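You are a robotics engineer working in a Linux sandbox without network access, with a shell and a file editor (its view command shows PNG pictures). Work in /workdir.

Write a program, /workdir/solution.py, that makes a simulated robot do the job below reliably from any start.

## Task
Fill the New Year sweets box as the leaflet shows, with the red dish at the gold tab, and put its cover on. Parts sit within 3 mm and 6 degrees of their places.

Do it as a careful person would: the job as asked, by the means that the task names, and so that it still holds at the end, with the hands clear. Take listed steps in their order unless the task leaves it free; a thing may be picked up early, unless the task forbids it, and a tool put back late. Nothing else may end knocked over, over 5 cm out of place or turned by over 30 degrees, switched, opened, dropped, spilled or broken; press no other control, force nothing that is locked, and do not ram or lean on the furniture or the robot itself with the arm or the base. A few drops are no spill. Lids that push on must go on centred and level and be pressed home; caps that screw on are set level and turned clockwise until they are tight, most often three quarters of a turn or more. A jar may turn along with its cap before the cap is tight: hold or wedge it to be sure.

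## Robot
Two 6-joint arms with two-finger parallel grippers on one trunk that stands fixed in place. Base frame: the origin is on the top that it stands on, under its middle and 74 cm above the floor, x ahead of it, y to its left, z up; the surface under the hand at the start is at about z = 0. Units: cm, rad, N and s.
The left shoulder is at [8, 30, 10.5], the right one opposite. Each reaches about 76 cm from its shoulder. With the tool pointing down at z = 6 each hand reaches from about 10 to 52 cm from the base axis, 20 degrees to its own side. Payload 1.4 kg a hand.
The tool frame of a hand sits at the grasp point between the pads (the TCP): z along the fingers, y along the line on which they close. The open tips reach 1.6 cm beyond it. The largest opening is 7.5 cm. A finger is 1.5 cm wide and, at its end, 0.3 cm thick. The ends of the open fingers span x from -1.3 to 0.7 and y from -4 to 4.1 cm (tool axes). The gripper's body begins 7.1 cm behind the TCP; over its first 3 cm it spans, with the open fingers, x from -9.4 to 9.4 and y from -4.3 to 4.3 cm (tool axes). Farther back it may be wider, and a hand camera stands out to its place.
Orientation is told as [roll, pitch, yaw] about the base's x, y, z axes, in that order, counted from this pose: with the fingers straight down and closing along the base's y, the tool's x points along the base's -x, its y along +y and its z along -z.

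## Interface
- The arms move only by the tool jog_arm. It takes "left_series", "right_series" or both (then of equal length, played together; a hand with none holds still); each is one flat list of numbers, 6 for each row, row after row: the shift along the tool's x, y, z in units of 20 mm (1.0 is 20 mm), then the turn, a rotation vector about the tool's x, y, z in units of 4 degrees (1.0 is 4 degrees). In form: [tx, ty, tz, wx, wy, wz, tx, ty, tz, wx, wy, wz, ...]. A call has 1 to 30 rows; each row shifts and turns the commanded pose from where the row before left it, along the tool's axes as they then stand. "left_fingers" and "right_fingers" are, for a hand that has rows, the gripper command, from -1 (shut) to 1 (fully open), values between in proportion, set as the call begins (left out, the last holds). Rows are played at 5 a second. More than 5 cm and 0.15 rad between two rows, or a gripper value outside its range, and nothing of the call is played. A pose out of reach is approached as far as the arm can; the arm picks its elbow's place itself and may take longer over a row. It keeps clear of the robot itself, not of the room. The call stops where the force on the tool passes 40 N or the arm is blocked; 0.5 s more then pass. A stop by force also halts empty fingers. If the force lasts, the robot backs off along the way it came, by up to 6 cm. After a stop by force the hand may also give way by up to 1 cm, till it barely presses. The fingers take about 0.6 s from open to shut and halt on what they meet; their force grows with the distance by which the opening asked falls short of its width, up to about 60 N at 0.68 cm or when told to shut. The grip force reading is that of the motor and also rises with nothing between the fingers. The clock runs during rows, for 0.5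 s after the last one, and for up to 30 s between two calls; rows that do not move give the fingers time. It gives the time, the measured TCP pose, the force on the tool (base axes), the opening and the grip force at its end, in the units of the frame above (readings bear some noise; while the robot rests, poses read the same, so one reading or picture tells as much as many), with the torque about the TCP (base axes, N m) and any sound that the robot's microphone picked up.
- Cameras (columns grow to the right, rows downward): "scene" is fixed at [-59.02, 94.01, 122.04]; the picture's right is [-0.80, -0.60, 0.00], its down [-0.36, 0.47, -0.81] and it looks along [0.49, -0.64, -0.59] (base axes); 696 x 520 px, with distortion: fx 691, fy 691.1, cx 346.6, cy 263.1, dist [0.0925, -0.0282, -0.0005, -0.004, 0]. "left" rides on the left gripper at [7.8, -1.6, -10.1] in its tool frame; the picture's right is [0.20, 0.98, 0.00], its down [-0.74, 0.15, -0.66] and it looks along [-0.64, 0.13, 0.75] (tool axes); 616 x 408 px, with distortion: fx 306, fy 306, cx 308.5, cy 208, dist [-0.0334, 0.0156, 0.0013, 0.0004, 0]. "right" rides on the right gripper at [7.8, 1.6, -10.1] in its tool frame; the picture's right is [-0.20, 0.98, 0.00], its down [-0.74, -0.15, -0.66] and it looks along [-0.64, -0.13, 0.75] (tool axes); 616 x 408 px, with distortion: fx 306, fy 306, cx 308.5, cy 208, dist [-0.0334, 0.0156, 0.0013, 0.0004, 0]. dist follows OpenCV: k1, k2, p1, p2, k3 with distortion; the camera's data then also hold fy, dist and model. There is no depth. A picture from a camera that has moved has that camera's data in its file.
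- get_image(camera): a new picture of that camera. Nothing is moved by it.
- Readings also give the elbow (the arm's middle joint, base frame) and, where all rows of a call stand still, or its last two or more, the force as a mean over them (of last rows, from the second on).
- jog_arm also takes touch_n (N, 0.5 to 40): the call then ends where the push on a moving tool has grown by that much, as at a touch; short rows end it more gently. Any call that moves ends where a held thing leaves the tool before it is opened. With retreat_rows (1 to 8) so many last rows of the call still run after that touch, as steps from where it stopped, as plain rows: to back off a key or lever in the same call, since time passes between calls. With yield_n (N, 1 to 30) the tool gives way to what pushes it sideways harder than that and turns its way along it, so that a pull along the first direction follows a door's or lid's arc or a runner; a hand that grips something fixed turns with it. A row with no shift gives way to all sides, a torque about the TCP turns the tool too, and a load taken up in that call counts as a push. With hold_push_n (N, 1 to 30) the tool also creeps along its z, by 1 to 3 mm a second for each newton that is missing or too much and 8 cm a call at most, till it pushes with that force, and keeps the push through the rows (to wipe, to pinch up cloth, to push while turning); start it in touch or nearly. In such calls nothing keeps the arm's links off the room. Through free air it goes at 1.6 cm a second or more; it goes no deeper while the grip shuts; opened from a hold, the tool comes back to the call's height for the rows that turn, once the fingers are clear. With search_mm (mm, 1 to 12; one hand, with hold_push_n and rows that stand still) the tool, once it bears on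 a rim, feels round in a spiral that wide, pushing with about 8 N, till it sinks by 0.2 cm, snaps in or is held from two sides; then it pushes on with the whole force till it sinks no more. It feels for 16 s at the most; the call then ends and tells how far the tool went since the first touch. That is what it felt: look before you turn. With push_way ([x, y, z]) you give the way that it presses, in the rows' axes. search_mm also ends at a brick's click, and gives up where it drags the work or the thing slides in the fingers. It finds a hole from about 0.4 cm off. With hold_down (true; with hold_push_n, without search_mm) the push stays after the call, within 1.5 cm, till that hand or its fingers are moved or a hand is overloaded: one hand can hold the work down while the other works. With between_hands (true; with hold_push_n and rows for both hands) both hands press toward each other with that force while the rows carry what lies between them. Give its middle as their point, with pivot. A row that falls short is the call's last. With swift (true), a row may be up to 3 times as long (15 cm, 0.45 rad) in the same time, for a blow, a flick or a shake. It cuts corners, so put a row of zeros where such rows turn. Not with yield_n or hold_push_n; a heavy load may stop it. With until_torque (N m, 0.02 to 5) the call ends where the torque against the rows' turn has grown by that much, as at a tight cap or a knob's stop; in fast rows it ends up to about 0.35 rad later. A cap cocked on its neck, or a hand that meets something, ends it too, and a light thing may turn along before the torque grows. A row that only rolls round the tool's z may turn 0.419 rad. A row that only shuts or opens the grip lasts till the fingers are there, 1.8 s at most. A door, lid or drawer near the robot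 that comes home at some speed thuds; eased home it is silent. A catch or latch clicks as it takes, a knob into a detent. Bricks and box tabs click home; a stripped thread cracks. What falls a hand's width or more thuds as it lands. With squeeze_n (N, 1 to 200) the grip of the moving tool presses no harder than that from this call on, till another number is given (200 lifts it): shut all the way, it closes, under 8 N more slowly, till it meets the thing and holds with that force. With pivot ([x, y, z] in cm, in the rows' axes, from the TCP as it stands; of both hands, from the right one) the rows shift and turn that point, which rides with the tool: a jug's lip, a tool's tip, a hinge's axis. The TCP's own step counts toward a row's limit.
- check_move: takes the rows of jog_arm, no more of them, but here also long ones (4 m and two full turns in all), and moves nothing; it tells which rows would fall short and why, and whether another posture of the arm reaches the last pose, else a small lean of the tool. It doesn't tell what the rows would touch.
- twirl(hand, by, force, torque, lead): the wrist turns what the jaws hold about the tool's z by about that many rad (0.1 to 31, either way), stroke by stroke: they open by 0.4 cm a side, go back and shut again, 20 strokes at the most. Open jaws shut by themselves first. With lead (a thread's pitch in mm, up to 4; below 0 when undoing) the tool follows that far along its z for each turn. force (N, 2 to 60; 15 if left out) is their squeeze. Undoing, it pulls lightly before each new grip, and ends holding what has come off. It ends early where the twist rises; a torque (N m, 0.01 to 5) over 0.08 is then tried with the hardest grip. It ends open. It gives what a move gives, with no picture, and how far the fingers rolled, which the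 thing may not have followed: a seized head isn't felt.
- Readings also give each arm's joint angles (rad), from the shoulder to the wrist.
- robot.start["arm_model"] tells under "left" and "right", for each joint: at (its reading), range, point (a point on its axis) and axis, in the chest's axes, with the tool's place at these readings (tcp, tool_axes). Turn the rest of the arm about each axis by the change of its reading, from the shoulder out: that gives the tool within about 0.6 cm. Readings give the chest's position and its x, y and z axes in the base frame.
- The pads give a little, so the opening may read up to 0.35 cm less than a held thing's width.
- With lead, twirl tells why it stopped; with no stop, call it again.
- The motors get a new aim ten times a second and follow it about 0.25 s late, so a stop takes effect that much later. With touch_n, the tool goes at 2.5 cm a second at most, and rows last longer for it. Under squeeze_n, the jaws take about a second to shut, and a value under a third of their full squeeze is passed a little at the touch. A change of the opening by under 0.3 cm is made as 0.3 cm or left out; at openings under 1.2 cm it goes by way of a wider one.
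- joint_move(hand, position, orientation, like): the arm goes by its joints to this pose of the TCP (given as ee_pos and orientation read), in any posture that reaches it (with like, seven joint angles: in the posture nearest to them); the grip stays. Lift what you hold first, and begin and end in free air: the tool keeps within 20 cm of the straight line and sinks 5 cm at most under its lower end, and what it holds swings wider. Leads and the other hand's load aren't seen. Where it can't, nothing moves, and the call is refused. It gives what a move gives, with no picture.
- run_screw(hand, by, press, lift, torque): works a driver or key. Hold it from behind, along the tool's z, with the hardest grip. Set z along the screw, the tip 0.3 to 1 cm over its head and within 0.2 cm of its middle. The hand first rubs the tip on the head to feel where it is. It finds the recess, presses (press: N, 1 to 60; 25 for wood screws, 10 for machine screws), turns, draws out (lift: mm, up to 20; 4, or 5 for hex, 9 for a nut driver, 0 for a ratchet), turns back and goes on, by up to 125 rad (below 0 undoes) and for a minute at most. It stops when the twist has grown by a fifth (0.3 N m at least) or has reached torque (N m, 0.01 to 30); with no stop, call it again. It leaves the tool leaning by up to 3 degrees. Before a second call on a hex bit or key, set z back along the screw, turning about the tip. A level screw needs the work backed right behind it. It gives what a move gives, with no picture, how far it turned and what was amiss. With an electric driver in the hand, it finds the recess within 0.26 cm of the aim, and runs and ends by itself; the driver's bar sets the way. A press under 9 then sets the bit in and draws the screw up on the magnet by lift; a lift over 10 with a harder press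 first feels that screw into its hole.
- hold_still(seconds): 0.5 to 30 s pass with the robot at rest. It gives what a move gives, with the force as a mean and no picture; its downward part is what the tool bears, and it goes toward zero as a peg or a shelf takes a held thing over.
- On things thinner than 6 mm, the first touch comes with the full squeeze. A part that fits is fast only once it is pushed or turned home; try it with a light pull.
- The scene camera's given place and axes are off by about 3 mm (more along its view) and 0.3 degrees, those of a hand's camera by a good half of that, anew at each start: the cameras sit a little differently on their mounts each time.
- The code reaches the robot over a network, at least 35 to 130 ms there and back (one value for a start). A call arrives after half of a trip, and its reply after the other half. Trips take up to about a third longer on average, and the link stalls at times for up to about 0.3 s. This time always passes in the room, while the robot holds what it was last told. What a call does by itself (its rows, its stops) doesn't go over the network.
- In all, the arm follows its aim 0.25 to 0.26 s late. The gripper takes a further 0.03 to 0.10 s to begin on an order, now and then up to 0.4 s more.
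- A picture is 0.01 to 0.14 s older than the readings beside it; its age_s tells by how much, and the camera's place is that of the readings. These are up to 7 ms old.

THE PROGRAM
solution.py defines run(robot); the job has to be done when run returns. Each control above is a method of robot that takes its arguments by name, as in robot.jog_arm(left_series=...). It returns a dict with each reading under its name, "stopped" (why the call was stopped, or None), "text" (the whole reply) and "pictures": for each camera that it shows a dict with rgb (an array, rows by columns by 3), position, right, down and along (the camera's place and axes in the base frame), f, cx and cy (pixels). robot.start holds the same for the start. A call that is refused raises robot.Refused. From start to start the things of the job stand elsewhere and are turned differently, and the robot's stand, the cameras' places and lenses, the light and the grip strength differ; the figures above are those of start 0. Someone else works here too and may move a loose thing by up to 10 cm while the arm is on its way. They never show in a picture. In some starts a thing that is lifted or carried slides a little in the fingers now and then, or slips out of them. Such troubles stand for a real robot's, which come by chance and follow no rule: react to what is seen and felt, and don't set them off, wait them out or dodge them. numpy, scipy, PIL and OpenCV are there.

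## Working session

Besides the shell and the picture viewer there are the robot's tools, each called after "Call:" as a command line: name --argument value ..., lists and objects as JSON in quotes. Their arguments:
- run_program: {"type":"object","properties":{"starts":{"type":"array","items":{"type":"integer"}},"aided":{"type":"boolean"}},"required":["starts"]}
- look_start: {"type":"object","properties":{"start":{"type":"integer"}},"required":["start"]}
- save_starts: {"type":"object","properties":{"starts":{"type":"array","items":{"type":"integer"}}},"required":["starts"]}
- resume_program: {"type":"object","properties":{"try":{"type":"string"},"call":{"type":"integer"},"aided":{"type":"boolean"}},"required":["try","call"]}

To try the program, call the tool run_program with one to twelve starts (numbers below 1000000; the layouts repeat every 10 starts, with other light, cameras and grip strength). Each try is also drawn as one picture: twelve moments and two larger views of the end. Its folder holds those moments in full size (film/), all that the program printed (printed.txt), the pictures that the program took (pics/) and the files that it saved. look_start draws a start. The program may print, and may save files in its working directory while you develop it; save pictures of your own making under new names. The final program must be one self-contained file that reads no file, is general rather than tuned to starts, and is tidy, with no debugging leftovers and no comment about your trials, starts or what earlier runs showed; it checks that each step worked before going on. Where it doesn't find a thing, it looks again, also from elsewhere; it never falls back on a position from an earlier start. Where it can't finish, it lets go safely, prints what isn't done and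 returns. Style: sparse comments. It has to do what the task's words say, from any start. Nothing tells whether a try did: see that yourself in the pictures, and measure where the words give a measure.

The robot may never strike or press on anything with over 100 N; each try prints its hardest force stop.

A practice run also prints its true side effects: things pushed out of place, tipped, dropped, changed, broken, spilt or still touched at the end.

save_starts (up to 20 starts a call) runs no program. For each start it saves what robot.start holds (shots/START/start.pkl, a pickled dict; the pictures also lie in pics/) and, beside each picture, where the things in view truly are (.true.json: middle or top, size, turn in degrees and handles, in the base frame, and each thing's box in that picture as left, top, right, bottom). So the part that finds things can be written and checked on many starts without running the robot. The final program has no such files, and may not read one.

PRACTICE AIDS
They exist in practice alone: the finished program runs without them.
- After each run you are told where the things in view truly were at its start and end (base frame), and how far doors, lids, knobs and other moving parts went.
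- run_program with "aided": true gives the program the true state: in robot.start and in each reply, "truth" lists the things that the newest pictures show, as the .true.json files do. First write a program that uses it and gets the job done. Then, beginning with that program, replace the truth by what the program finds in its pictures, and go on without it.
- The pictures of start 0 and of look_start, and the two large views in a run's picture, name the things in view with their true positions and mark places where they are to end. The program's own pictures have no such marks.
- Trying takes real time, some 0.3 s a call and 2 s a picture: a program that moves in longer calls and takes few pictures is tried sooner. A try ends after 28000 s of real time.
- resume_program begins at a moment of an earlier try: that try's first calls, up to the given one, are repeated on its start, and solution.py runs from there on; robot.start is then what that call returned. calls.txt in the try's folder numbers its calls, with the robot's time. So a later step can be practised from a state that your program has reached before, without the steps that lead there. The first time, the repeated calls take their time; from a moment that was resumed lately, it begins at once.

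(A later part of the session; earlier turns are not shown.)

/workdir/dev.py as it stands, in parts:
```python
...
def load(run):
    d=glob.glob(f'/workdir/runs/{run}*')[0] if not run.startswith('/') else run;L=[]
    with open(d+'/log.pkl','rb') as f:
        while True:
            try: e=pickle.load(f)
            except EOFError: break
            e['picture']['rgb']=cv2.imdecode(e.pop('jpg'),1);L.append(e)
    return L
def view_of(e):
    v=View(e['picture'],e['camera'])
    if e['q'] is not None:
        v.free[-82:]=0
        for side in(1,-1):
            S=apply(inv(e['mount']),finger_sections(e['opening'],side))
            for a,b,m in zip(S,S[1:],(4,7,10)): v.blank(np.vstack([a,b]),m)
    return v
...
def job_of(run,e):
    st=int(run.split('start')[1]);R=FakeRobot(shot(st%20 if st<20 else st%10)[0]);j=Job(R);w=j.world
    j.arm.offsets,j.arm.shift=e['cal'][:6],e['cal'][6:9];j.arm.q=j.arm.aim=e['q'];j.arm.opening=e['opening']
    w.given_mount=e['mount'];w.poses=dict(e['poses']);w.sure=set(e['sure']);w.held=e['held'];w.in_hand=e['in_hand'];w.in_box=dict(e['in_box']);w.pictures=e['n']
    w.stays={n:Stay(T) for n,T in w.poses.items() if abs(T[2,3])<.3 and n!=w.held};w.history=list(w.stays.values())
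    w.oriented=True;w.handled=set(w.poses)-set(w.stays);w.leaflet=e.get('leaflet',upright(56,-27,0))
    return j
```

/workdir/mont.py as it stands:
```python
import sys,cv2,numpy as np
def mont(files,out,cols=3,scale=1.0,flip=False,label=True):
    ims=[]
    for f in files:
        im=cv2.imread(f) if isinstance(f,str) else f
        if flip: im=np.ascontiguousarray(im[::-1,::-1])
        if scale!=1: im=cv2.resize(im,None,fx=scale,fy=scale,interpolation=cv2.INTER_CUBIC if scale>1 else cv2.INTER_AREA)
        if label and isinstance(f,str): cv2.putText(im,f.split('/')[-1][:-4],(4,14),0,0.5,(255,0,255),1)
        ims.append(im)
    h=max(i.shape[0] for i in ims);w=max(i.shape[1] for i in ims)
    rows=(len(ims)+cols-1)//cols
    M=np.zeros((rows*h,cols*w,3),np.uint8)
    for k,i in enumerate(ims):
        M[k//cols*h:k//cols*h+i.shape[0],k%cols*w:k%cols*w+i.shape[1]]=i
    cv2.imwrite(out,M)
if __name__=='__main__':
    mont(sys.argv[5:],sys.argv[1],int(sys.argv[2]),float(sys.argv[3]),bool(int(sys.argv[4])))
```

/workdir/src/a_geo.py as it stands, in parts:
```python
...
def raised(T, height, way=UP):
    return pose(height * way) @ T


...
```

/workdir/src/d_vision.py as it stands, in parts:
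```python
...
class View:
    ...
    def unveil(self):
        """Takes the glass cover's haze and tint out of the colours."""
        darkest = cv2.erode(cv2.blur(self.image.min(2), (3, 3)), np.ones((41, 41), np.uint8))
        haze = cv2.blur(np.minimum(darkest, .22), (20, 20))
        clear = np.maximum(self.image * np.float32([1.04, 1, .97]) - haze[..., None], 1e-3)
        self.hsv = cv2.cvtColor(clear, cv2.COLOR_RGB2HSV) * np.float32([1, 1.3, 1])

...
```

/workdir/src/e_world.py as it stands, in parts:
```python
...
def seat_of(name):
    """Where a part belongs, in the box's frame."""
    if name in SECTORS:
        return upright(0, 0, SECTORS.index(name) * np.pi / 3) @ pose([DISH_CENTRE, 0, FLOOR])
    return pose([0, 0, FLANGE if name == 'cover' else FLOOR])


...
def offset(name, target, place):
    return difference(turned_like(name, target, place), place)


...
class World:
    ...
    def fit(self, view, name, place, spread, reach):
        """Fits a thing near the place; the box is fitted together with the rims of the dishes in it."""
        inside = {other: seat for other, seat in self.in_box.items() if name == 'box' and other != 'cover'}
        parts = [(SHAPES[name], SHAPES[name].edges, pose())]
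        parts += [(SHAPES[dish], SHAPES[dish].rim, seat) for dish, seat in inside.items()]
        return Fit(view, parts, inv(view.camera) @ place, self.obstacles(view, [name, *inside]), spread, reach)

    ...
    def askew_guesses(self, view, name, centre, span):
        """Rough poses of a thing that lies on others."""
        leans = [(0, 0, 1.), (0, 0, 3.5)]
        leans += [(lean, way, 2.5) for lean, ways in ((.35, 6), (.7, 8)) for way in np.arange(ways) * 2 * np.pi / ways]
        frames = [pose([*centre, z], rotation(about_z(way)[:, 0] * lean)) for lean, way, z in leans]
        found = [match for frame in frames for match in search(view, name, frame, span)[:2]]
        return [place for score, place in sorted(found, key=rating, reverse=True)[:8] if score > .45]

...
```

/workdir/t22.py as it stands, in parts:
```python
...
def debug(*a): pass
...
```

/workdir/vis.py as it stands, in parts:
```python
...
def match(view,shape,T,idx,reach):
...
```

Call:
run_program --starts '[20022,20044,20055,20077,20099,31100,31133,31166,31188,42211]'

```text
start 20022: the program ran to its end; ended at 586 s after 465 calls; force stops 0; side effects: none; picture: runs/036_start20022/film.png
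truly, at the start (base frame, cm): lacquer sweets box middle [26.2, -24.2, 1.5], turned -90.0 degrees; ginger dish middle [28.9, -62.8, 1.6], turned 76.0 degrees; lotus seed dish middle [51.2, -55.6, 1.6], turned -16.0 degrees; coconut dish middle [7.1, -50.7, 1.6], turned -115.0 degrees; melon seed dish middle [55.6, -70.9, 1.6], turned -70.0 degrees; kumquat dish middle [7.1, -65.7, 1.6], turned -98.0 degrees; winter melon dish middle [35.3, -45.7, 1.6], turned -80.0 degrees; peanut dish middle [48.9, -14.8, 2.5], turned -88.0 degrees; sweets box cover middle [35.3, 10.8, 4.2], turned 175.0 degrees
truly, at the end (base frame, cm): lacquer sweets box middle [26.2, -24.2, 1.5], turned -90.0 degrees; ginger dish middle [18.8, -24.3, 2.6], turned 91.0 degrees; lotus seed dish middle [23.0, -31.5, 2.6], turned 151.0 degrees; coconut dish middle [31.3, -31.4, 2.6], turned -150.0 degrees; melon seed dish middle [35.4, -24.1, 2.6], turned -89.0 degrees; kumquat dish middle [31.1, -17.1, 2.6], turned -29.0 degrees; winter melon dish middle [22.8, -17.2, 2.6], turned 31.0 degrees; peanut dish middle [27.0, -24.3, 3.5], turned -93.0 degrees; sweets box cover middle [27.0, -24.2, 5.2], turned 141.0 degrees; leaflet middle [65.9, -25.0, 13.3], turned -90.0 degrees; folded pink t-shirt middle [25.3, 90.7, 5.2], turned -90.0 degrees; folded white t-shirt middle [26.0, 90.7, 3.1], turned -89.0 degrees; folded blue t-shirt middle [24.7, 91.3, 1.0], turned -91.0 degrees
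Trying the green part again: it has slipped out of the fingers.
Trying the white part again: it has slipped out of the fingers.
Trying the yellow part again: it has slipped out of the fingers.
Trying the cover part again: it has slipped out of the fingers.

start 20044: the program ran to its end; ended at 433 s after 346 calls; force stops 0; side effects: none; picture: runs/036_start20044/film.png
truly, at the start (base frame, cm): lacquer sweets box middle [29.7, -23.9, 1.5], turned -178.0 degrees; ginger dish middle [30.3, -64.0, 1.6], turned -89.0 degrees; lotus seed dish middle [46.0, -49.6, 1.6], turned -109.0 degrees; coconut dish middle [17.8, -52.4, 1.6], turned 11.0 degrees; melon seed dish middle [50.6, -64.3, 1.6], turned -156.0 degrees; kumquat dish middle [14.7, -64.8, 1.6], turned -152.0 degrees; winter melon dish middle [34.5, -50.7, 1.6], turned -88.0 degrees; peanut dish middle [50.3, -14.0, 2.5], turned -86.0 degrees; sweets box cover middle [39.3, 10.4, 4.2], turned -71.0 degrees
truly, at the end (base frame, cm): lacquer sweets box middle [29.7, -23.9, 1.5], turned -178.0 degrees; ginger dish middle [29.4, -16.6, 2.6], turned 2.0 degrees; lotus seed dish middle [22.4, -21.0, 2.6], turned 62.0 degrees; coconut dish middle [22.7, -29.2, 2.6], turned 122.0 degrees; melon seed dish middle [30.1, -33.0, 2.6], turned -178.0 degrees; kumquat dish middle [37.0, -28.9, 2.6], turned -118.0 degrees; winter melon dish middle [36.7, -20.5, 2.6], turned -57.0 degrees; peanut dish middle [29.7, -24.9, 3.5], turned -97.0 degrees; sweets box cover middle [29.7, -24.9, 5.2], turned -112.0 degrees; leaflet middle [66.2, -28.8, 13.3], turned -90.0 degrees; folded pink t-shirt middle [25.3, 90.7, 5.2], turned -90.0 degrees; folded white t-shirt middle [26.0, 90.7,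 3.1], turned -89.0 degrees; folded blue t-shirt middle [24.7, 91.3, 1.0], turned -91.0 degrees
Trying the blue part again: it has slipped out of the fingers.
Trying the pink part again: it has slipped out of the fingers.
Trying the yellow part again: it has slipped out of the fingers.

start 20055: the program ran to its end; ended at 508 s after 402 calls; force stops 0; side effects: none; picture: runs/036_start20055/film.png
truly, at the start (base frame, cm): lacquer sweets box middle [29.1, -25.0, 1.5], turned -86.0 degrees; ginger dish middle [29.8, -63.4, 1.6], turned -84.0 degrees; lotus seed dish middle [42.2, -48.6, 1.6], turned -86.0 degrees; coconut dish middle [20.0, -47.0, 1.6], turned -87.0 degrees; melon seed dish middle [47.3, -72.9, 1.6], turned 23.0 degrees; kumquat dish middle [15.4, -62.9, 1.6], turned -131.0 degrees; winter melon dish middle [30.2, -47.2, 1.6], turned -92.0 degrees; peanut dish middle [50.0, -18.0, 2.5], turned -92.0 degrees; sweets box cover middle [36.3, 12.1, 4.2], turned -67.0 degrees
truly, at the end (base frame, cm): lacquer sweets box middle [29.1, -25.0, 1.5], turned -86.0 degrees; ginger dish middle [21.7, -25.6, 2.6], turned 93.0 degrees; lotus seed dish middle [26.5, -32.4, 2.9], turned 155.0 degrees; coconut dish middle [34.5, -32.0, 2.6], turned -146.0 degrees; melon seed dish middle [38.3, -24.6, 2.6], turned -86.0 degrees; kumquat dish middle [33.6, -17.6, 2.6], turned -26.0 degrees; winter melon dish middle [25.4, -18.2, 2.6], turned 34.0 degrees; peanut dish middle [30.0, -25.1, 3.5], turned 86.0 degrees; sweets box cover middle [30.0, -25.1, 5.2], turned -109.0 degrees; leaflet middle [65.7, -27.8, 13.3], turned -90.0 degrees; folded pink t-shirt middle [25.3, 90.7, 5.2], turned -90.0 degrees; folded white t-shirt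 middle [26.0, 90.7, 3.1], turned -89.0 degrees; folded blue t-shirt middle [24.7, 91.3, 1.0], turned -91.0 degrees
Trying the green part again: it has slipped out of the fingers.
Trying the purple part again: it has slipped out of the fingers.

start 20077: the program ran to its end; ended at 457 s after 350 calls; force stops 0; side effects: none; picture: runs/036_start20077/film.png
truly, at the start (base frame, cm): lacquer sweets box middle [30.3, -24.3, 1.5], turned -91.0 degrees; ginger dish middle [22.9, -74.8, 1.6], turned -14.0 degrees; lotus seed dish middle [45.2, -47.2, 1.6], turned -91.0 degrees; coconut dish middle [20.3, -46.0, 1.6], turned -99.0 degrees; melon seed dish middle [41.5, -64.5, 1.6], turned -88.0 degrees; kumquat dish middle [11.4, -60.4, 1.6], turned -19.0 degrees; winter melon dish middle [31.0, -50.1, 1.6], turned -91.0 degrees; peanut dish middle [50.3, -12.8, 2.5], turned -93.0 degrees; sweets box cover middle [38.3, 9.4, 4.2], turned -82.0 degrees
truly, at the end (base frame, cm): lacquer sweets box middle [30.3, -24.3, 1.5], turned -91.0 degrees; ginger dish middle [22.9, -24.1, 2.6], turned 88.0 degrees; lotus seed dish middle [26.9, -31.5, 2.6], turned 149.0 degrees; coconut dish middle [35.1, -31.6, 2.6], turned -151.0 degrees; melon seed dish middle [39.4, -24.6, 2.6], turned -91.0 degrees; kumquat dish middle [35.4, -17.3, 2.6], turned -31.0 degrees; winter melon dish middle [27.2, -17.2, 2.6], turned 29.0 degrees; peanut dish middle [31.1, -24.4, 3.5], turned -103.0 degrees; sweets box cover middle [31.2, -24.5, 5.2], turned -115.0 degrees; leaflet middle [66.0, -23.6, 13.3], turned -90.0 degrees; folded pink t-shirt middle [25.3, 90.7, 5.2], turned -90.0 degrees; folded white t-shirt middle [26.0, 90.7, 3.1], turned -89.0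 degrees; folded blue t-shirt middle [24.7, 91.3, 1.0], turned -91.0 degrees
Trying the pink part again: it has slipped out of the fingers.

start 20099: the program ran to its end; ended at 386 s after 317 calls; force stops 0; side effects: none; picture: runs/036_start20099/film.png
truly, at the start (base frame, cm): lacquer sweets box middle [27.5, -21.4, 1.5], turned -89.0 degrees; ginger dish middle [30.6, -63.4, 1.6], turned -85.0 degrees; lotus seed dish middle [46.8, -45.7, 1.6], turned 81.0 degrees; coconut dish middle [17.7, -43.2, 1.6], turned 30.0 degrees; melon seed dish middle [44.5, -60.6, 1.6], turned -176.0 degrees; kumquat dish middle [12.8, -64.8, 1.6], turned -23.0 degrees; winter melon dish middle [33.4, -46.3, 1.6], turned -89.0 degrees; peanut dish middle [49.1, -15.3, 2.5], turned -83.0 degrees; sweets box cover middle [36.7, 12.7, 4.2], turned -175.0 degrees
truly, at the end (base frame, cm): lacquer sweets box middle [27.5, -21.4, 1.5], turned -89.0 degrees; ginger dish middle [20.1, -21.6, 2.6], turned 91.0 degrees; lotus seed dish middle [24.4, -28.7, 2.6], turned 151.0 degrees; coconut dish middle [32.6, -28.6, 2.6], turned -149.0 degrees; melon seed dish middle [36.8, -21.3, 2.6], turned -89.0 degrees; kumquat dish middle [32.4, -14.3, 2.6], turned -29.0 degrees; winter melon dish middle [24.2, -14.4, 2.6], turned 31.0 degrees; peanut dish middle [28.5, -21.5, 3.5], turned -79.0 degrees; sweets box cover middle [28.5, -21.6, 5.2], turned 147.0 degrees; leaflet middle [66.0, -19.7, 13.3], turned -90.0 degrees; folded pink t-shirt middle [25.3, 90.7, 5.2], turned -90.0 degrees; folded white t-shirt middle [26.0, 90.7, 3.1], turned -89.0 degrees; folded blue t-shirt middle [24.7, 91.3, 1.0], turned -91.0 degrees

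start 31100: the program ran to its end; ended at 582 s after 430 calls; force stops 0; side effects: none; picture: runs/036_start31100/film.png
truly, at the start (base frame, cm): lacquer sweets box middle [29.0, -21.0, 1.5], turned -87.0 degrees; ginger dish middle [29.8, -64.0, 1.6], turned -102.0 degrees; lotus seed dish middle [47.0, -45.7, 1.6], turned 178.0 degrees; coconut dish middle [17.7, -42.3, 1.6], turned -175.0 degrees; melon seed dish middle [46.6, -62.1, 1.6], turned 4.0 degrees; kumquat dish middle [4.6, -59.8, 1.6], turned -125.0 degrees; winter melon dish middle [33.2, -43.4, 1.6], turned -106.0 degrees; peanut dish middle [50.0, -9.0, 2.5], turned -89.0 degrees; sweets box cover middle [28.5, 11.9, 4.2], turned -177.0 degrees
truly, at the end (base frame, cm): lacquer sweets box middle [29.0, -21.0, 1.5], turned -87.0 degrees; ginger dish middle [21.6, -21.4, 2.6], turned 93.0 degrees; lotus seed dish middle [26.1, -28.4, 2.6], turned 153.0 degrees; coconut dish middle [34.4, -28.0, 2.6], turned -146.0 degrees; melon seed dish middle [38.2, -20.7, 2.6], turned -87.0 degrees; kumquat dish middle [33.7, -13.5, 2.6], turned -27.0 degrees; winter melon dish middle [25.4, -14.0, 2.6], turned 33.0 degrees; peanut dish middle [29.9, -21.0, 3.5], turned -98.0 degrees; sweets box cover middle [29.8, -21.0, 5.2], turned 144.0 degrees; leaflet middle [65.2, -28.0, 13.3], turned -90.0 degrees; folded pink t-shirt middle [25.3, 90.7, 5.2], turned -90.0 degrees; folded white t-shirt middle [26.0, 90.7, 3.1], turned -89.0 degrees; folded blue t-shirt middle [24.7, 91.3, 1.0], turned -91.0 degrees
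Trying the blue part again: it has slipped out of the fingers.
Trying the pink part again: it has slipped out of the fingers.
Trying the white part again: it has slipped out of the fingers.

start 31133: the program ran to its end; ended at 1940 s after 1402 calls; force stops 0; side effects: none; picture: runs/036_start31133/film.png
truly, at the start (base frame, cm): lacquer sweets box middle [29.1, -21.5, 1.5], turned -88.0 degrees; ginger dish middle [31.1, -72.0, 1.6], turned 84.0 degrees; lotus seed dish middle [45.9, -47.5, 1.6], turned -104.0 degrees; coconut dish middle [10.6, -46.8, 1.6], turned 34.0 degrees; melon seed dish middle [60.5, -60.1, 1.6], turned 11.0 degrees; kumquat dish middle [8.1, -65.8, 1.6], turned 144.0 degrees; winter melon dish middle [31.4, -52.1, 1.6], turned -83.0 degrees; peanut dish middle [49.9, -10.9, 2.5], turned -87.0 degrees; sweets box cover middle [36.0, 12.7, 4.2], turned 72.0 degrees; leaflet middle [65.7, -26.6, 13.3], turned -90.0 degrees
truly, at the end (base frame, cm): lacquer sweets box middle [29.1, -21.5, 1.5], turned -88.0 degrees; ginger dish middle [21.7, -21.9, 2.6], turned 92.0 degrees; lotus seed dish middle [26.2, -28.9, 2.6], turned 153.0 degrees; coconut dish middle [34.3, -28.6, 2.6], turned -148.0 degrees; melon seed dish middle [38.3, -21.2, 2.6], turned -88.0 degrees; kumquat dish middle [33.8, -14.2, 2.6], turned -28.0 degrees; winter melon dish middle [25.6, -14.5, 2.6], turned 32.0 degrees; peanut dish middle [30.0, -21.4, 3.5], turned -91.0 degrees; sweets box cover middle [30.1, -21.6, 5.2], turned 48.0 degrees; leaflet middle [65.7, -26.6, 13.3], turned -90.0 degrees; folded pink t-shirt middle [25.3, 90.7, 5.2], turned -90.0 degrees; folded white t-shirt middle [26.0, 90.7, 3.1], turned -89.0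 degrees; folded blue t-shirt middle [24.7, 91.3, 1.0], turned -91.0 degrees
Trying the green part again: it has slipped out of the fingers.
Trying the green part again: it has slid in the fingers.
Trying the pink part again: it has slipped out of the fingers.
Trying the yellow part again: it has slipped out of the fingers.
Trying the purple part again: it has slipped out of the fingers.
Trying the purple part again: it has slipped out of the fingers.
Trying the cover part again: it has slipped out of the fingers.
Trying the cover part again: it has slipped out of the fingers.
Trying the cover part again: the cover part is not to be found.
Trying the cover part again: the cover part is not to be found.
Trying the cover part again: the cover part is not to be found.
Trying the cover part again: the cover part is not to be found.
Trying the cover part again: the cover part is not to be found.
Trying the cover part again: it is not in sight.
Trying the cover part again: the cover part is not to be found.
Trying the cover part again: the cover part is not to be found.
Trying the cover part again: it is not in sight.
Trying the cover part again: the cover does not show on the box.

start 31166: the program ran to its end; ended at 667 s after 497 calls; force stops 0; side effects: none; picture: runs/036_start31166/film.png
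truly, at the start (base frame, cm): lacquer sweets box middle [27.9, -20.6, 1.5], turned -84.0 degrees; ginger dish middle [26.9, -67.1, 1.6], turned 134.0 degrees; lotus seed dish middle [44.9, -49.2, 1.6], turned 70.0 degrees; coconut dish middle [10.6, -47.2, 1.6], turned 38.0 degrees; melon seed dish middle [57.7, -63.8, 1.6], turned -33.0 degrees; kumquat dish middle [6.2, -61.8, 1.6], turned -177.0 degrees; winter melon dish middle [31.8, -52.0, 1.6], turned -89.0 degrees; peanut dish middle [49.5, -12.2, 2.5], turned -82.0 degrees; sweets box cover middle [38.4, 16.2, 4.2], turned 102.0 degrees
truly, at the end (base frame, cm): lacquer sweets box middle [27.8, -20.5, 1.5], turned -84.0 degrees; ginger dish middle [20.4, -21.4, 2.6], turned 96.0 degrees; lotus seed dish middle [25.4, -28.0, 2.6], turned 156.0 degrees; coconut dish middle [33.7, -27.1, 2.6], turned -143.0 degrees; melon seed dish middle [37.0, -19.4, 2.6], turned -84.0 degrees; kumquat dish middle [31.9, -13.0, 2.6], turned -24.0 degrees; winter melon dish middle [23.8, -13.8, 2.6], turned 37.0 degrees; peanut dish middle [28.6, -20.4, 3.5], turned -85.0 degrees; sweets box cover middle [28.7, -20.5, 5.2], turned 74.0 degrees; leaflet middle [65.9, -23.3, 13.3], turned -91.0 degrees; folded pink t-shirt middle [25.3, 90.7, 5.2], turned -90.0 degrees; folded white t-shirt middle [26.0, 90.7, 3.1], turned -89.0 degrees; folded blue t-shirt middle [24.7, 91.3, 1.0], turned -91.0 degrees
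Trying the red part again: it has slipped out of the fingers.
Trying the red part again: it has slipped out of the fingers.
Trying the blue part again: it has slipped out of the fingers.
Trying the blue part again: it has slid in the fingers.
Trying the purple part again: it has slipped out of the fingers.
Trying the purple part again: it has slipped out of the fingers.

start 31188: the program ran to its end; ended at 751 s after 561 calls; force stops 0; side effects: none; picture: runs/036_start31188/film.png
truly, at the start (base frame, cm): lacquer sweets box middle [26.1, -22.7, 1.5], turned 179.0 degrees; ginger dish middle [28.9, -63.1, 1.6], turned -75.0 degrees; lotus seed dish middle [48.7, -45.9, 1.6], turned 72.0 degrees; coconut dish middle [15.6, -48.3, 1.6], turned -98.0 degrees; melon seed dish middle [44.2, -65.6, 1.6], turned 77.0 degrees; kumquat dish middle [11.2, -67.9, 1.6], turned 42.0 degrees; winter melon dish middle [30.7, -45.6, 1.6], turned -68.0 degrees; peanut dish middle [49.5, -14.1, 2.5], turned -92.0 degrees; sweets box cover middle [41.9, 15.9, 4.2], turned -117.0 degrees; leaflet middle [65.7, -26.3, 13.3], turned -90.0 degrees
truly, at the end (base frame, cm): lacquer sweets box middle [26.1, -22.8, 1.5], turned 179.0 degrees; ginger dish middle [26.2, -15.3, 2.6], turned -1.0 degrees; lotus seed dish middle [18.9, -19.5, 2.6], turned 59.0 degrees; coconut dish middle [18.8, -27.8, 2.6], turned 119.0 degrees; melon seed dish middle [25.9, -32.0, 2.6], turned 180.0 degrees; kumquat dish middle [33.2, -28.1, 2.6], turned -121.0 degrees; winter melon dish middle [33.4, -19.7, 2.6], turned -62.0 degrees; peanut dish middle [26.0, -23.8, 3.5], turned -94.0 degrees; sweets box cover middle [25.9, -23.8, 5.2], turned -150.0 degrees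; leaflet middle [65.7, -26.3, 13.3], turned -90.0 degrees; folded pink t-shirt middle [25.3, 90.7, 5.2], turned -90.0 degrees; folded white t-shirt middle [26.0, 90.7, 3.1], turned -89.0 degrees; folded blue t-shirt middle [24.7, 91.3, 1.0], turned -91.0 degrees
Trying the blue part again: it has slid in the fingers.
Trying the green part again: it has slipped out of the fingers.
Trying the green part again: it has slipped out of the fingers.
Trying the pink part again: it has slipped out of the fingers.
Trying the pink part again: it has slipped out of the fingers.

start 42211: the program ran to its end; ended at 462 s after 381 calls; force stops 0; side effects: none; picture: runs/036_start42211/film.png
truly, at the start (base frame, cm): lacquer sweets box middle [26.9, -24.2, 1.5], turned -92.0 degrees; ginger dish middle [30.6, -61.7, 1.6], turned -86.0 degrees; lotus seed dish middle [45.1, -50.0, 1.6], turned -109.0 degrees; coconut dish middle [20.7, -46.0, 1.6], turned -95.0 degrees; melon seed dish middle [48.2, -69.8, 1.6], turned 66.0 degrees; kumquat dish middle [14.1, -59.9, 1.6], turned 5.0 degrees; winter melon dish middle [31.1, -45.8, 1.6], turned -91.0 degrees; peanut dish middle [48.8, -4.1, 2.5], turned -74.0 degrees; sweets box cover middle [42.0, 17.3, 4.2], turned -6.0 degrees
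truly, at the end (base frame, cm): lacquer sweets box middle [26.9, -24.2, 1.5], turned -92.0 degrees; ginger dish middle [19.6, -24.0, 2.6], turned 88.0 degrees; lotus seed dish middle [23.5, -31.4, 2.6], turned 149.0 degrees; coconut dish middle [31.8, -31.5, 2.6], turned -151.0 degrees; melon seed dish middle [36.1, -24.4, 2.6], turned -91.0 degrees; kumquat dish middle [32.1, -17.2, 2.6], turned -31.0 degrees; winter melon dish middle [23.8, -17.1, 2.6], turned 29.0 degrees; peanut dish middle [27.8, -24.3, 3.5], turned -94.0 degrees; sweets box cover middle [27.9, -24.2, 5.2], turned -39.0 degrees; leaflet middle [65.9, -26.4, 13.3], turned -92.0 degrees; folded pink t-shirt middle [25.3, 90.7, 5.2], turned -90.0 degrees; folded white t-shirt middle [26.0, 90.7, 3.1], turned -89.0 degrees; folded blue t-shirt middle [24.7, 91.3, 1.0], turned -91.0 degrees
Trying the red part again: the fingers did not get down to it.
```

```bash
cd /workdir && grep -n 'green\|DROP\|SLIP\|STATE' runs/036_start20055/debug.txt | sed -n '/STATE green/,$p' | grep -v '^[0-9]*:LOOK' | cut -c1-170 | head -50
```

```text
100:STATE green clock 125.1 pictures 22
101:plan green 83 direct 4.21
103:pick green [-0.08 -0.03 -0.08 -0.    0.   -0.  ] grasp [ 3.51 -1.06  3.9 ] 0.0 lean 0.07
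110:  follow green ['0.59/73', '0.59/73', '0.60/74', '0.61/75', '0.58/64', '0.60/74', '0.34/39', '0.61/76', '0.61/76', '0.50/43']
113:DROP at [ 23.35 -34.25  11.64]
114:SLIPPED green it has slipped out of the fingers
115:  as seated green 0.46/48 0.41/42
116:seated? green [-0.35  0.53  0.14] [ 0.01 -0.01  0.21]
118:STATE pink clock 159.8 pictures 25
120:  as seated green 0.45/57 0.87/109
123:seated? green [-1.09  2.67  4.19] [4.06 0.64 1.31]
126:  as seated green 0.82/61 0.88/61
127:seated? green [-2.3   1.62  0.12] [ 0.01 -0.01  1.83]
183:STATE white clock 218.8 pictures 39
225:STATE yellow clock 265.2 pictures 47
301:STATE purple clock 358.6 pictures 62
314:DROP at [ 31.57 -23.38  12.02]
315:SLIPPED purple it has slipped out of the fingers
319:STATE cover clock 388.5 pictures 65
321:  as seated green 0.48/62 0.83/122
328:seated? green [-1.8   3.08  3.56] [4.51 1.92 1.48]
335:  as seated green 0.86/62 0.90/63
338:seated? green [-2.26  2.01  0.14] [ 0.01 -0.02  1.71]
388:  as seated green 0.50/66 0.85/117
394:seated? green [-1.89  2.71  3.57] [3.98 1.63 1.42]
402:  as seated green 0.84/61 0.88/62
403:seated? green [-2.05  1.87  0.12] [ 0.01 -0.01  2.  ]
446:STATE None clock 500.9 pictures 90
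```

```bash
cd /workdir && sed -n '/STATE cover/,$p' runs/036_start31133/debug.txt | grep -v 'as seated\|seated? [^c]\|arrive\|lower\|NO ROUTE' | cut -c1-190 | head -48
```

```text
STATE cover clock 497.1 pictures 80
LOOK 82 t 499.0 tcp [ 24.9  -22.76  15.68] box:0.88/660 red:0.88/66 green:0.89/107 blue:0.83/122 yellow:0.77/55 white:0.90/119 pink:0.90/127 purple:0.95/103 cover:0.95/79
inspected set()
plan cover 5 direct 3.39
LOOK 83 t 505.9 tcp [35.25 12.43 12.6 ] cover:0.94/134
pick cover [ 0.27  0.16  0.27 -0.01 -0.01 -0.  ] grasp [0.   0.61 8.12] 36.0 lean 1.12
gripped 2.52 58.0 [1.2, 2.1, 0.2] [ 0.71 -1.24 -0.69]
STOP stopped in row 9 (right hand): the held thing left the tool; the commanded pose is now the measured one [] [35.12 12.67 17.58] 0.0
SLIPPED cover it has slipped out of the fingers
  sought cover ['0.13/19', '0.96/146']
LOOK 84 t 521.3 tcp [31.54  7.52 16.85] cover:0.96/146
LOOK 85 t 524.5 tcp [ 24.99 -22.65  15.63] box:0.87/648 red:0.87/64 green:0.93/107 blue:0.85/123 yellow:0.86/60 white:0.90/118 pink:0.92/127 purple:0.93/105 cover:0.91/73
inspected set()
plan cover 5 direct 3.35
LOOK 86 t 530.5 tcp [34.33 12.16 12.65] cover:0.92/129
pick cover [ 0.08 -0.22  0.13 -0.01  0.01  0.  ] grasp [ 0.48 -0.17  8.14] 28.0 lean 0.88
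gripped 2.52 57.6 [-0.2, 0.8, -0.2] [ 0.79 -1.13  0.55]
  follow cover ['0.75/87']
LOOK 87 t 540.2 tcp [34.05 11.86 15.3 ] cover:0.75/87
in hand [1.09 0.28 2.2 ] [0.05 0.45 0.  ] 2.52
DROP at [ 28.77 -21.45  17.31]
SLIPPED cover it has slipped out of the fingers
  sought cover ['0.14/18', '0.14/18', '0.21/31', '0.16/20', '0.08/4', '0.14/18', '0.14/19', '0.22/27', '0.25/31']
LOOK 88 t 554.1 tcp [ 25.17 -23.04  14.7 ] box:0.81/558
  sought cover ['0.17/19', '0.23/26', '0.19/19', '0.22/22', '0.21/24', '0.27/25', '0.15/16', '0.22/23', '0.20/18', '0.22/25']
LOOK 89 t 557.6 tcp [ 29.18 -22.05  15.56] box:0.74/494
  sought cover ['0.21/25', '0.19/21', '0.12/15', '0.23/18', '0.26/27', '0.16/20', '0.26/30', '0.28/23', '0.38/31', '0.13/10']
LOOK 90 t 562.8 tcp [ 28.62 -21.2   15.63] box:0.74/487
  sought cover ['0.23/28', '0.16/20', '0.28/25', '0.19/20', '0.21/23', '0.20/20', '0.25/32']
LOOK 91 t 569.5 tcp [ 29.99 -21.49  15.74] box:0.73/474
  sought cover ['0.22/32', '0.44/45', '0.25/21', '0.26/29', '0.20/22', '0.25/22', '0.27/36']
LOOK 92 t 578.5 tcp [ 25.39 -20.47  18.98] box:0.75/508
HINT cover 0.59 [ 71.2 -21. ]
  sought cover ['0.25/20', '0.20/36', '0.08/8', '0.21/33', '0.27/25', '0.20/22', '0.19/30', '0.24/38', '0.25/23']
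LOOK 94 t 583.5 tcp [ 53.33 -22.65  21.26] 
  sought cover ['0.16/22', '0.32/44', '0.19/23', '0.35/49', '0.26/36', '0.21/28', '0.15/24', '0.21/33', '0.17/29']
LOOK 95 t 587.5 tcp [ 59.78 -25.92  19.87] 
  sought cover ['0.26/43', '0.31/50', '0.30/49', '0.15/12', '0.23/43', '0.20/34', '0.22/35', '0.24/42', '0.16/31']
LOOK 96 t 593.5 tcp [ 55.95 -17.58  22.73] 
  sought cover ['0.25/45', '0.23/38', '0.22/36', '0.22/36', '0.22/35', '0.30/51', '0.30/53', '0.21/28', '0.18/30']
LOOK 97 t 601.0 tcp [ 62.57 -26.35  21.71] 
  sought cover ['0.23/37', '0.26/49', '0.24/46', '0.23/33', '0.27/47', '0.21/35', '0.26/58', '0.27/44', '0.26/42']
LOOK 98 t 610.6 tcp [ 59.94 -18.42  19.58] 
  sought cover []
LOOK 99 t 618.2 tcp [  5.89 -56.09  13.68] 
  sought cover []
LOOK 100 t 620.9 tcp [ 19.42 -51.43  13.54] 
  sought cover []
```

```bash
cd /workdir && python3 show.py 036_start31133 88 89 91 92 && cp /tmp/a.png /tmp/b.png && grep -n LOOK runs/036_start20055/debug.txt | sed -n '23,28p' | cut -c1-170; grep 'LOOK.*cover:' runs/036_start31133/debug.txt | sed -n '/LOOK 87/,$p' | cut -c1-150 | head -20
```

```text
102:LOOK 24 t 134.2 tcp [ 45.15 -48.59   8.74] box:0.78/144 green:0.66/74 pink:0.69/64
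111:LOOK 25 t 145.0 tcp [ 44.96 -48.6   11.42] green:0.59/73 box:0.67/226 pink:0.58/58
117:LOOK 26 t 159.8 tcp [ 23.29 -31.72  14.53] box:0.92/265 green:0.46/48 pink:0.68/124 purple:0.63/88
125:LOOK 27 t 161.8 tcp [ 25.98 -25.07  16.3 ] box:0.69/314 red:0.78/55 green:0.87/109 blue:0.67/73 pink:0.77/123 cover:0.91/34
128:LOOK 28 t 165.1 tcp [ 28.34 -27.2   16.32] box:0.83/324 green:0.82/61 purple:0.60/83 cover:0.90/32
131:LOOK 29 t 176.7 tcp [ 26.01 -45.87   8.16] pink:0.82/115
LOOK 87 t 540.2 tcp [34.05 11.86 15.3 ] cover:0.75/87
LOOK 279 t 1385.3 tcp [18.36 -9.18 12.97] box:0.68/465 cover:0.51/47
LOOK 379 t 1819.1 tcp [18.69 -9.07 12.89] box:0.70/440 cover:0.51/46
LOOK 382 t 1839.0 tcp [ 28.8  -25.39  18.  ] box:0.74/497 cover:0.46/45
LOOK 383 t 1842.3 tcp [ 26.82 -22.38  16.73] box:0.75/498 cover:0.93/91
LOOK 384 t 1845.7 tcp [ 28.3  -23.22  16.69] box:0.76/490 cover:0.89/84
LOOK 385 t 1850.5 tcp [ 27.87 -22.19  15.27] box:0.71/452 cover:0.93/86
LOOK 386 t 1861.9 tcp [ 29.   -22.49  13.82] box:0.76/419 cover:0.99/89
LOOK 387 t 1872.6 tcp [ 28.42 -22.33  17.86] cover:0.87/104 box:0.80/431
LOOK 388 t 1877.8 tcp [ 24.7  -49.02  16.71] cover:0.83/98
LOOK 389 t 1887.1 tcp [ 25.1  -49.44  12.1 ] cover:0.96/128
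LOOK 390 t 1891.0 tcp [ 24.82 -22.67  14.43] box:0.86/624 red:0.91/73 green:0.89/115 blue:0.81/84 yellow:0.68/70 white:0.88/80 pink:0.88/126 purple:0.
LOOK 391 t 1895.7 tcp [ 24.61 -49.61  12.07] cover:0.95/127
LOOK 392 t 1906.7 tcp [ 24.62 -49.22  16.48] cover:0.82/92
LOOK 393 t 1912.3 tcp [ 29.34 -21.38  16.78] cover:0.79/89 box:0.83/436
LOOK 394 t 1917.2 tcp [ 29.3  -21.24  12.6 ] cover:0.85/96 box:0.80/441
LOOK 395 t 1920.0 tcp [ 29.35 -21.35  11.36] cover:0.75/84 box:0.77/426
LOOK 396 t 1923.2 tcp [ 29.42 -21.27  11.41] cover:0.78/87 box:0.78/433
LOOK 397 t 1928.5 tcp [ 29.41 -21.23   8.83] cover:0.84/58 box:0.75/429
LOOK 398 t 1932.7 tcp [ 29.9  -20.99  12.93] box:0.77/417 cover:0.97/92
```

View /tmp/b.png

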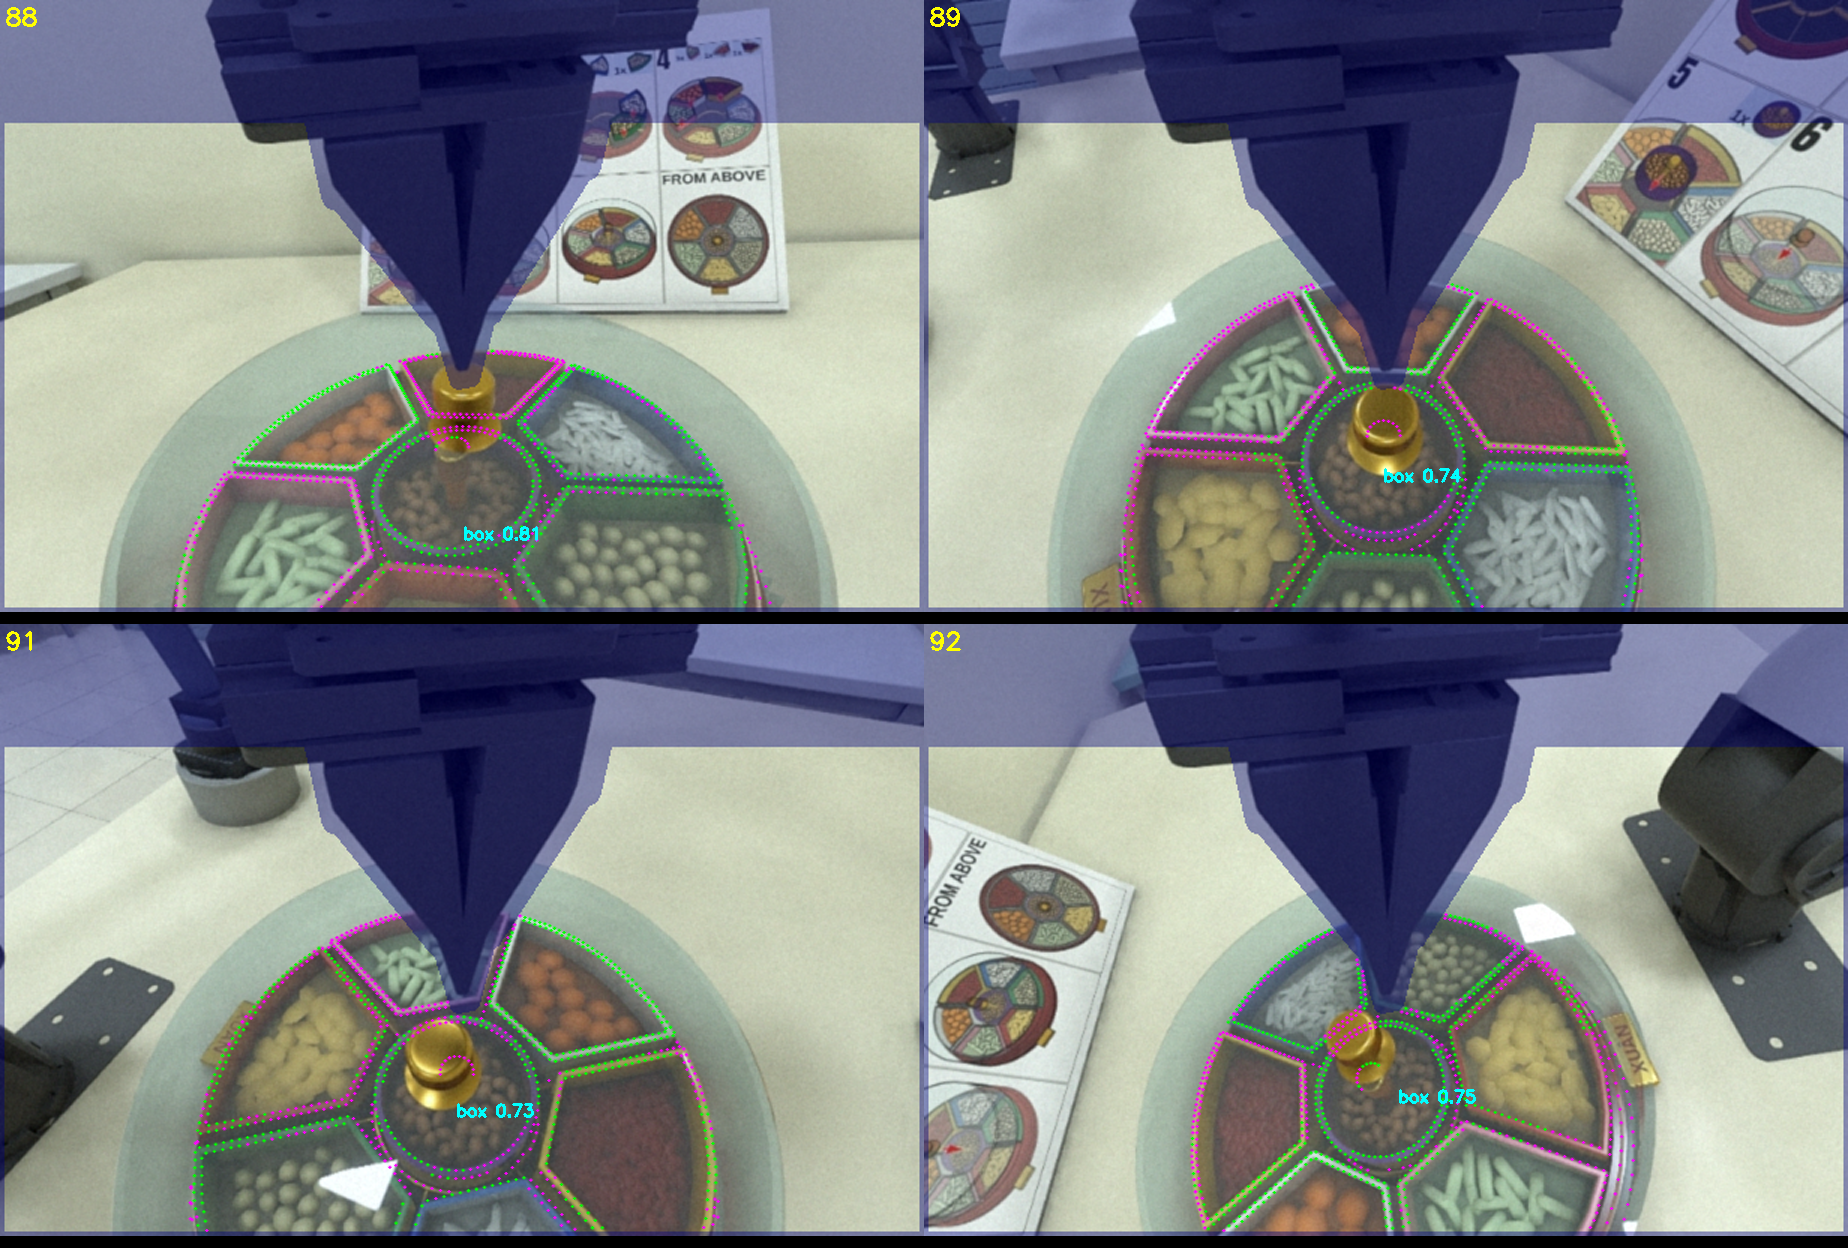

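```bash
cd /workdir && cat > t23.py <<'E'
import glob,re,numpy as np
n=0
for f in sorted(glob.glob('runs/02[4-8]_*/debug.txt')+glob.glob('runs/03*_*/debug.txt')):
    placed=set();cur=None;last=''
    for l in open(f):
        if l.startswith('pick'): cur=l.split()[1];placed.discard(cur)
        if l.startswith('bottom'): placed.add(cur)
        if l.startswith(('SLIPPED','TROUBLE')) and 'slip' in l: placed.discard(cur)
        m=re.match(r'seated\? (\w+) \[(.*?)\] \[(.*?)\]',l)
        if m:
            a=np.array(m[2].split(),float);b=np.array(m[3].split(),float);n+=1
            ok=np.hypot(*a[:2])<6 and -8<a[2]<4.5 and np.linalg.norm(b)<4
            if m[1] in placed and (not ok or a[2]>2.5 or np.hypot(*a[:2])>2.8): print(f[5:-10],'placed',ok,l.strip())
            if m[1] not in placed and ok and m[1]==cur: print(f[5:-10],'FELL IN',l.strip())
print(n)
E
python3 t23.py | cut -c1-130 | head -70
```

```text
024_start70 FELL IN seated? white [-0.23 -1.25 -0.05] [-0.06  0.07  0.19]
024_start70 FELL IN seated? white [-0.2  -1.25  0.12] [-0.02  0.02  0.29]
024_start78 placed True seated? cover [ 1.37  2.78 -0.43] [0.17 0.08 0.  ]
025_start81 placed True seated? cover [ 3.43 -2.72 -1.86] [ 0.26  0.2  -0.  ]
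025_start81 placed True seated? cover [-3.21  0.12 -2.38] [ 0.29 -0.18  0.  ]
025_start81 placed True seated? cover [-2.86 -0.64 -2.74] [ 0.06 -0.14  0.  ]
034_start53399 placed True seated? yellow [ 3.05 -0.41 -3.18] [-1.31  1.05  0.29]
036_start20044 FELL IN seated? pink [-0.45 -0.35  0.07] [-0.05  0.07  1.01]
036_start20044 FELL IN seated? pink [-0.21 -0.21 -0.03] [-0.01  0.07  0.95]
036_start20044 FELL IN seated? yellow [-0.74  0.54 -0.1 ] [ 0.01  0.07 -0.45]
036_start20044 FELL IN seated? yellow [-0.56  0.44 -0.07] [-0.03  0.09 -0.43]
036_start20055 FELL IN seated? green [-0.35  0.53  0.14] [ 0.01 -0.01  0.21]
036_start20055 FELL IN seated? green [-2.3   1.62  0.12] [ 0.01 -0.01  1.83]
036_start20055 FELL IN seated? purple [-3.51 -0.77  0.02] [0. 0. 0.]
036_start20055 placed True seated? blue [ 2.66  0.95 -3.22] [-0.71  0.3  -0.63]
036_start20055 placed True seated? yellow [ 1.73 -2.95 -2.21] [-2.82  1.44 -0.26]
036_start31100 FELL IN seated? blue [1.03 0.62 0.03] [-0.03 -0.01  1.16]
036_start31100 FELL IN seated? blue [ 0.92  0.36 -0.15] [0.   0.13 0.96]
036_start31133 FELL IN seated? purple [-0.84 -0.83  0.06] [0.02 0.02 0.  ]
036_start31133 FELL IN seated? purple [-0.87 -0.78 -0.04] [ 0.05 -0.01  0.  ]
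036_start31133 FELL IN seated? cover [0.45 4.16 0.19] [ 0.05  0.03 -0.  ]
036_start31166 FELL IN seated? red [0.89 0.62 0.59] [-0.03  0.05 -0.06]
036_start31166 FELL IN seated? red [0.63 0.36 0.08] [-0.01 -0.01 -0.24]
036_start31188 FELL IN seated? pink [ 1.55 -1.05 -0.06] [-0.04  0.1  -0.53]
036_start31188 FELL IN seated? pink [ 1.46 -0.62 -0.05] [-0.02  0.07 -0.54]
036_start31188 placed True seated? green [0.6  1.99 2.67] [0.17 0.3  0.01]
036_start31188 placed True seated? green [0.57 1.9  2.62] [-0.37  0.72 -0.  ]
1616
```

```bash
cd /workdir && cat > t24.py <<'E'
from dev import *
def debug(*a): pass
run='036_start31133';L=load(run)
e=L[383];P=e['camera']@e['fits']['cover'][0];B=e['poses']['box']
m=offset('cover',B@seat_of('cover'),P);print('true-ish',m[:3],np.degrees(m[3:]))
for i in (88,89,90,91,92):
    e=L[i];j=job_of('start3',e);w=j.world;v=view_of(e);v.unveil();w.handled|={'cover'}
    seat=w.poses['box']@seat_of('cover');out=[]
    print(i,'belief',offset('cover',seat,w.poses['cover'])[:3])
    for z in (0,1,2,3):
        for spread,reach in (((1,1,1,.1,.1,.1),1.2),((2,2,2,.25,.25,.3),2.)):
            f=w.fit(v,'cover',raised(seat,z),spread,reach);out.append(f'{z}:{f.quality:.2f}/{f.count:.0f}')
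    print('  ',*out)
    print('   guesses',[np.round(offset('cover',seat,g)[:3],1).tolist() for g in w.askew_guesses(v,'cover',w.poses['cover'][:2,3],13)])
E
python3 t24.py
```

```text
true-ish [-0.    0.33  0.65] [-4.05  1.74 -0.  ]
88 belief [ 0.43 -0.15  3.11]
   0:0.91/85 0:0.81/77 1:0.91/84 1:0.82/78 2:0.42/45 2:0.78/78 3:0.15/19 3:0.29/33
   guesses [[12.2, 8.4, -1.0], [8.7, -13.1, 2.4], [2.3, 3.7, -0.8], [3.1, -4.0, -0.1], [12.5, 4.1, -0.1], [4.6, 8.1, 3.4], [2.0, -1.2, 1.1]]
89 belief [ 0.43 -0.15  3.11]
   0:0.78/69 0:0.67/62 1:0.55/48 1:0.51/45 2:0.55/50 2:0.36/34 3:0.22/25 3:0.38/36
   guesses [[-9.1, -1.8, 3.9], [-9.9, -0.5, 6.9], [-7.1, -2.6, 2.4], [-9.0, -4.4, 4.9], [-7.4, 2.0, 3.2], [-7.4, 0.1, 1.6], [-10.3, -5.1, 9.8], [-8.1, -0.9, -0.1]]
90 belief [ 0.42 -0.15  3.11]
   0:0.90/77 0:0.90/77 1:0.90/77 1:0.85/77 2:0.34/32 2:0.81/73 3:0.15/19 3:0.33/33
   guesses [[-4.9, -4.1, 1.1], [-7.8, -1.8, 2.0], [-8.5, -0.5, -0.1], [-6.1, -2.1, -0.0], [-8.1, 0.5, 2.4], [-10.0, 2.7, 5.0], [8.8, 1.0, -4.8], [-7.8, -3.9, 4.6]]
91 belief [ 0.42 -0.15  3.11]
   0:0.82/74 0:0.82/74 1:0.53/46 1:0.65/62 2:0.37/36 2:0.56/54 3:0.23/25 3:0.34/34
   guesses [[-7.4, -4.0, 7.3], [-7.4, -0.5, 5.4], [-6.8, -1.7, 3.2], [-6.3, -3.8, 4.0], [-6.0, 0.9, 2.3]]
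92 belief [ 0.42 -0.15  3.11]
   0:0.83/89 0:0.83/90 1:0.83/89 1:0.84/90 2:0.83/89 2:0.83/90 3:0.50/71 3:0.84/91
   guesses [[8.2, 1.1, -4.5], [-10.6, 7.6, 12.1], [-10.3, 4.0, 5.3], [-10.1, 0.8, 4.3], [-9.8, 0.5, -6.5]]
```

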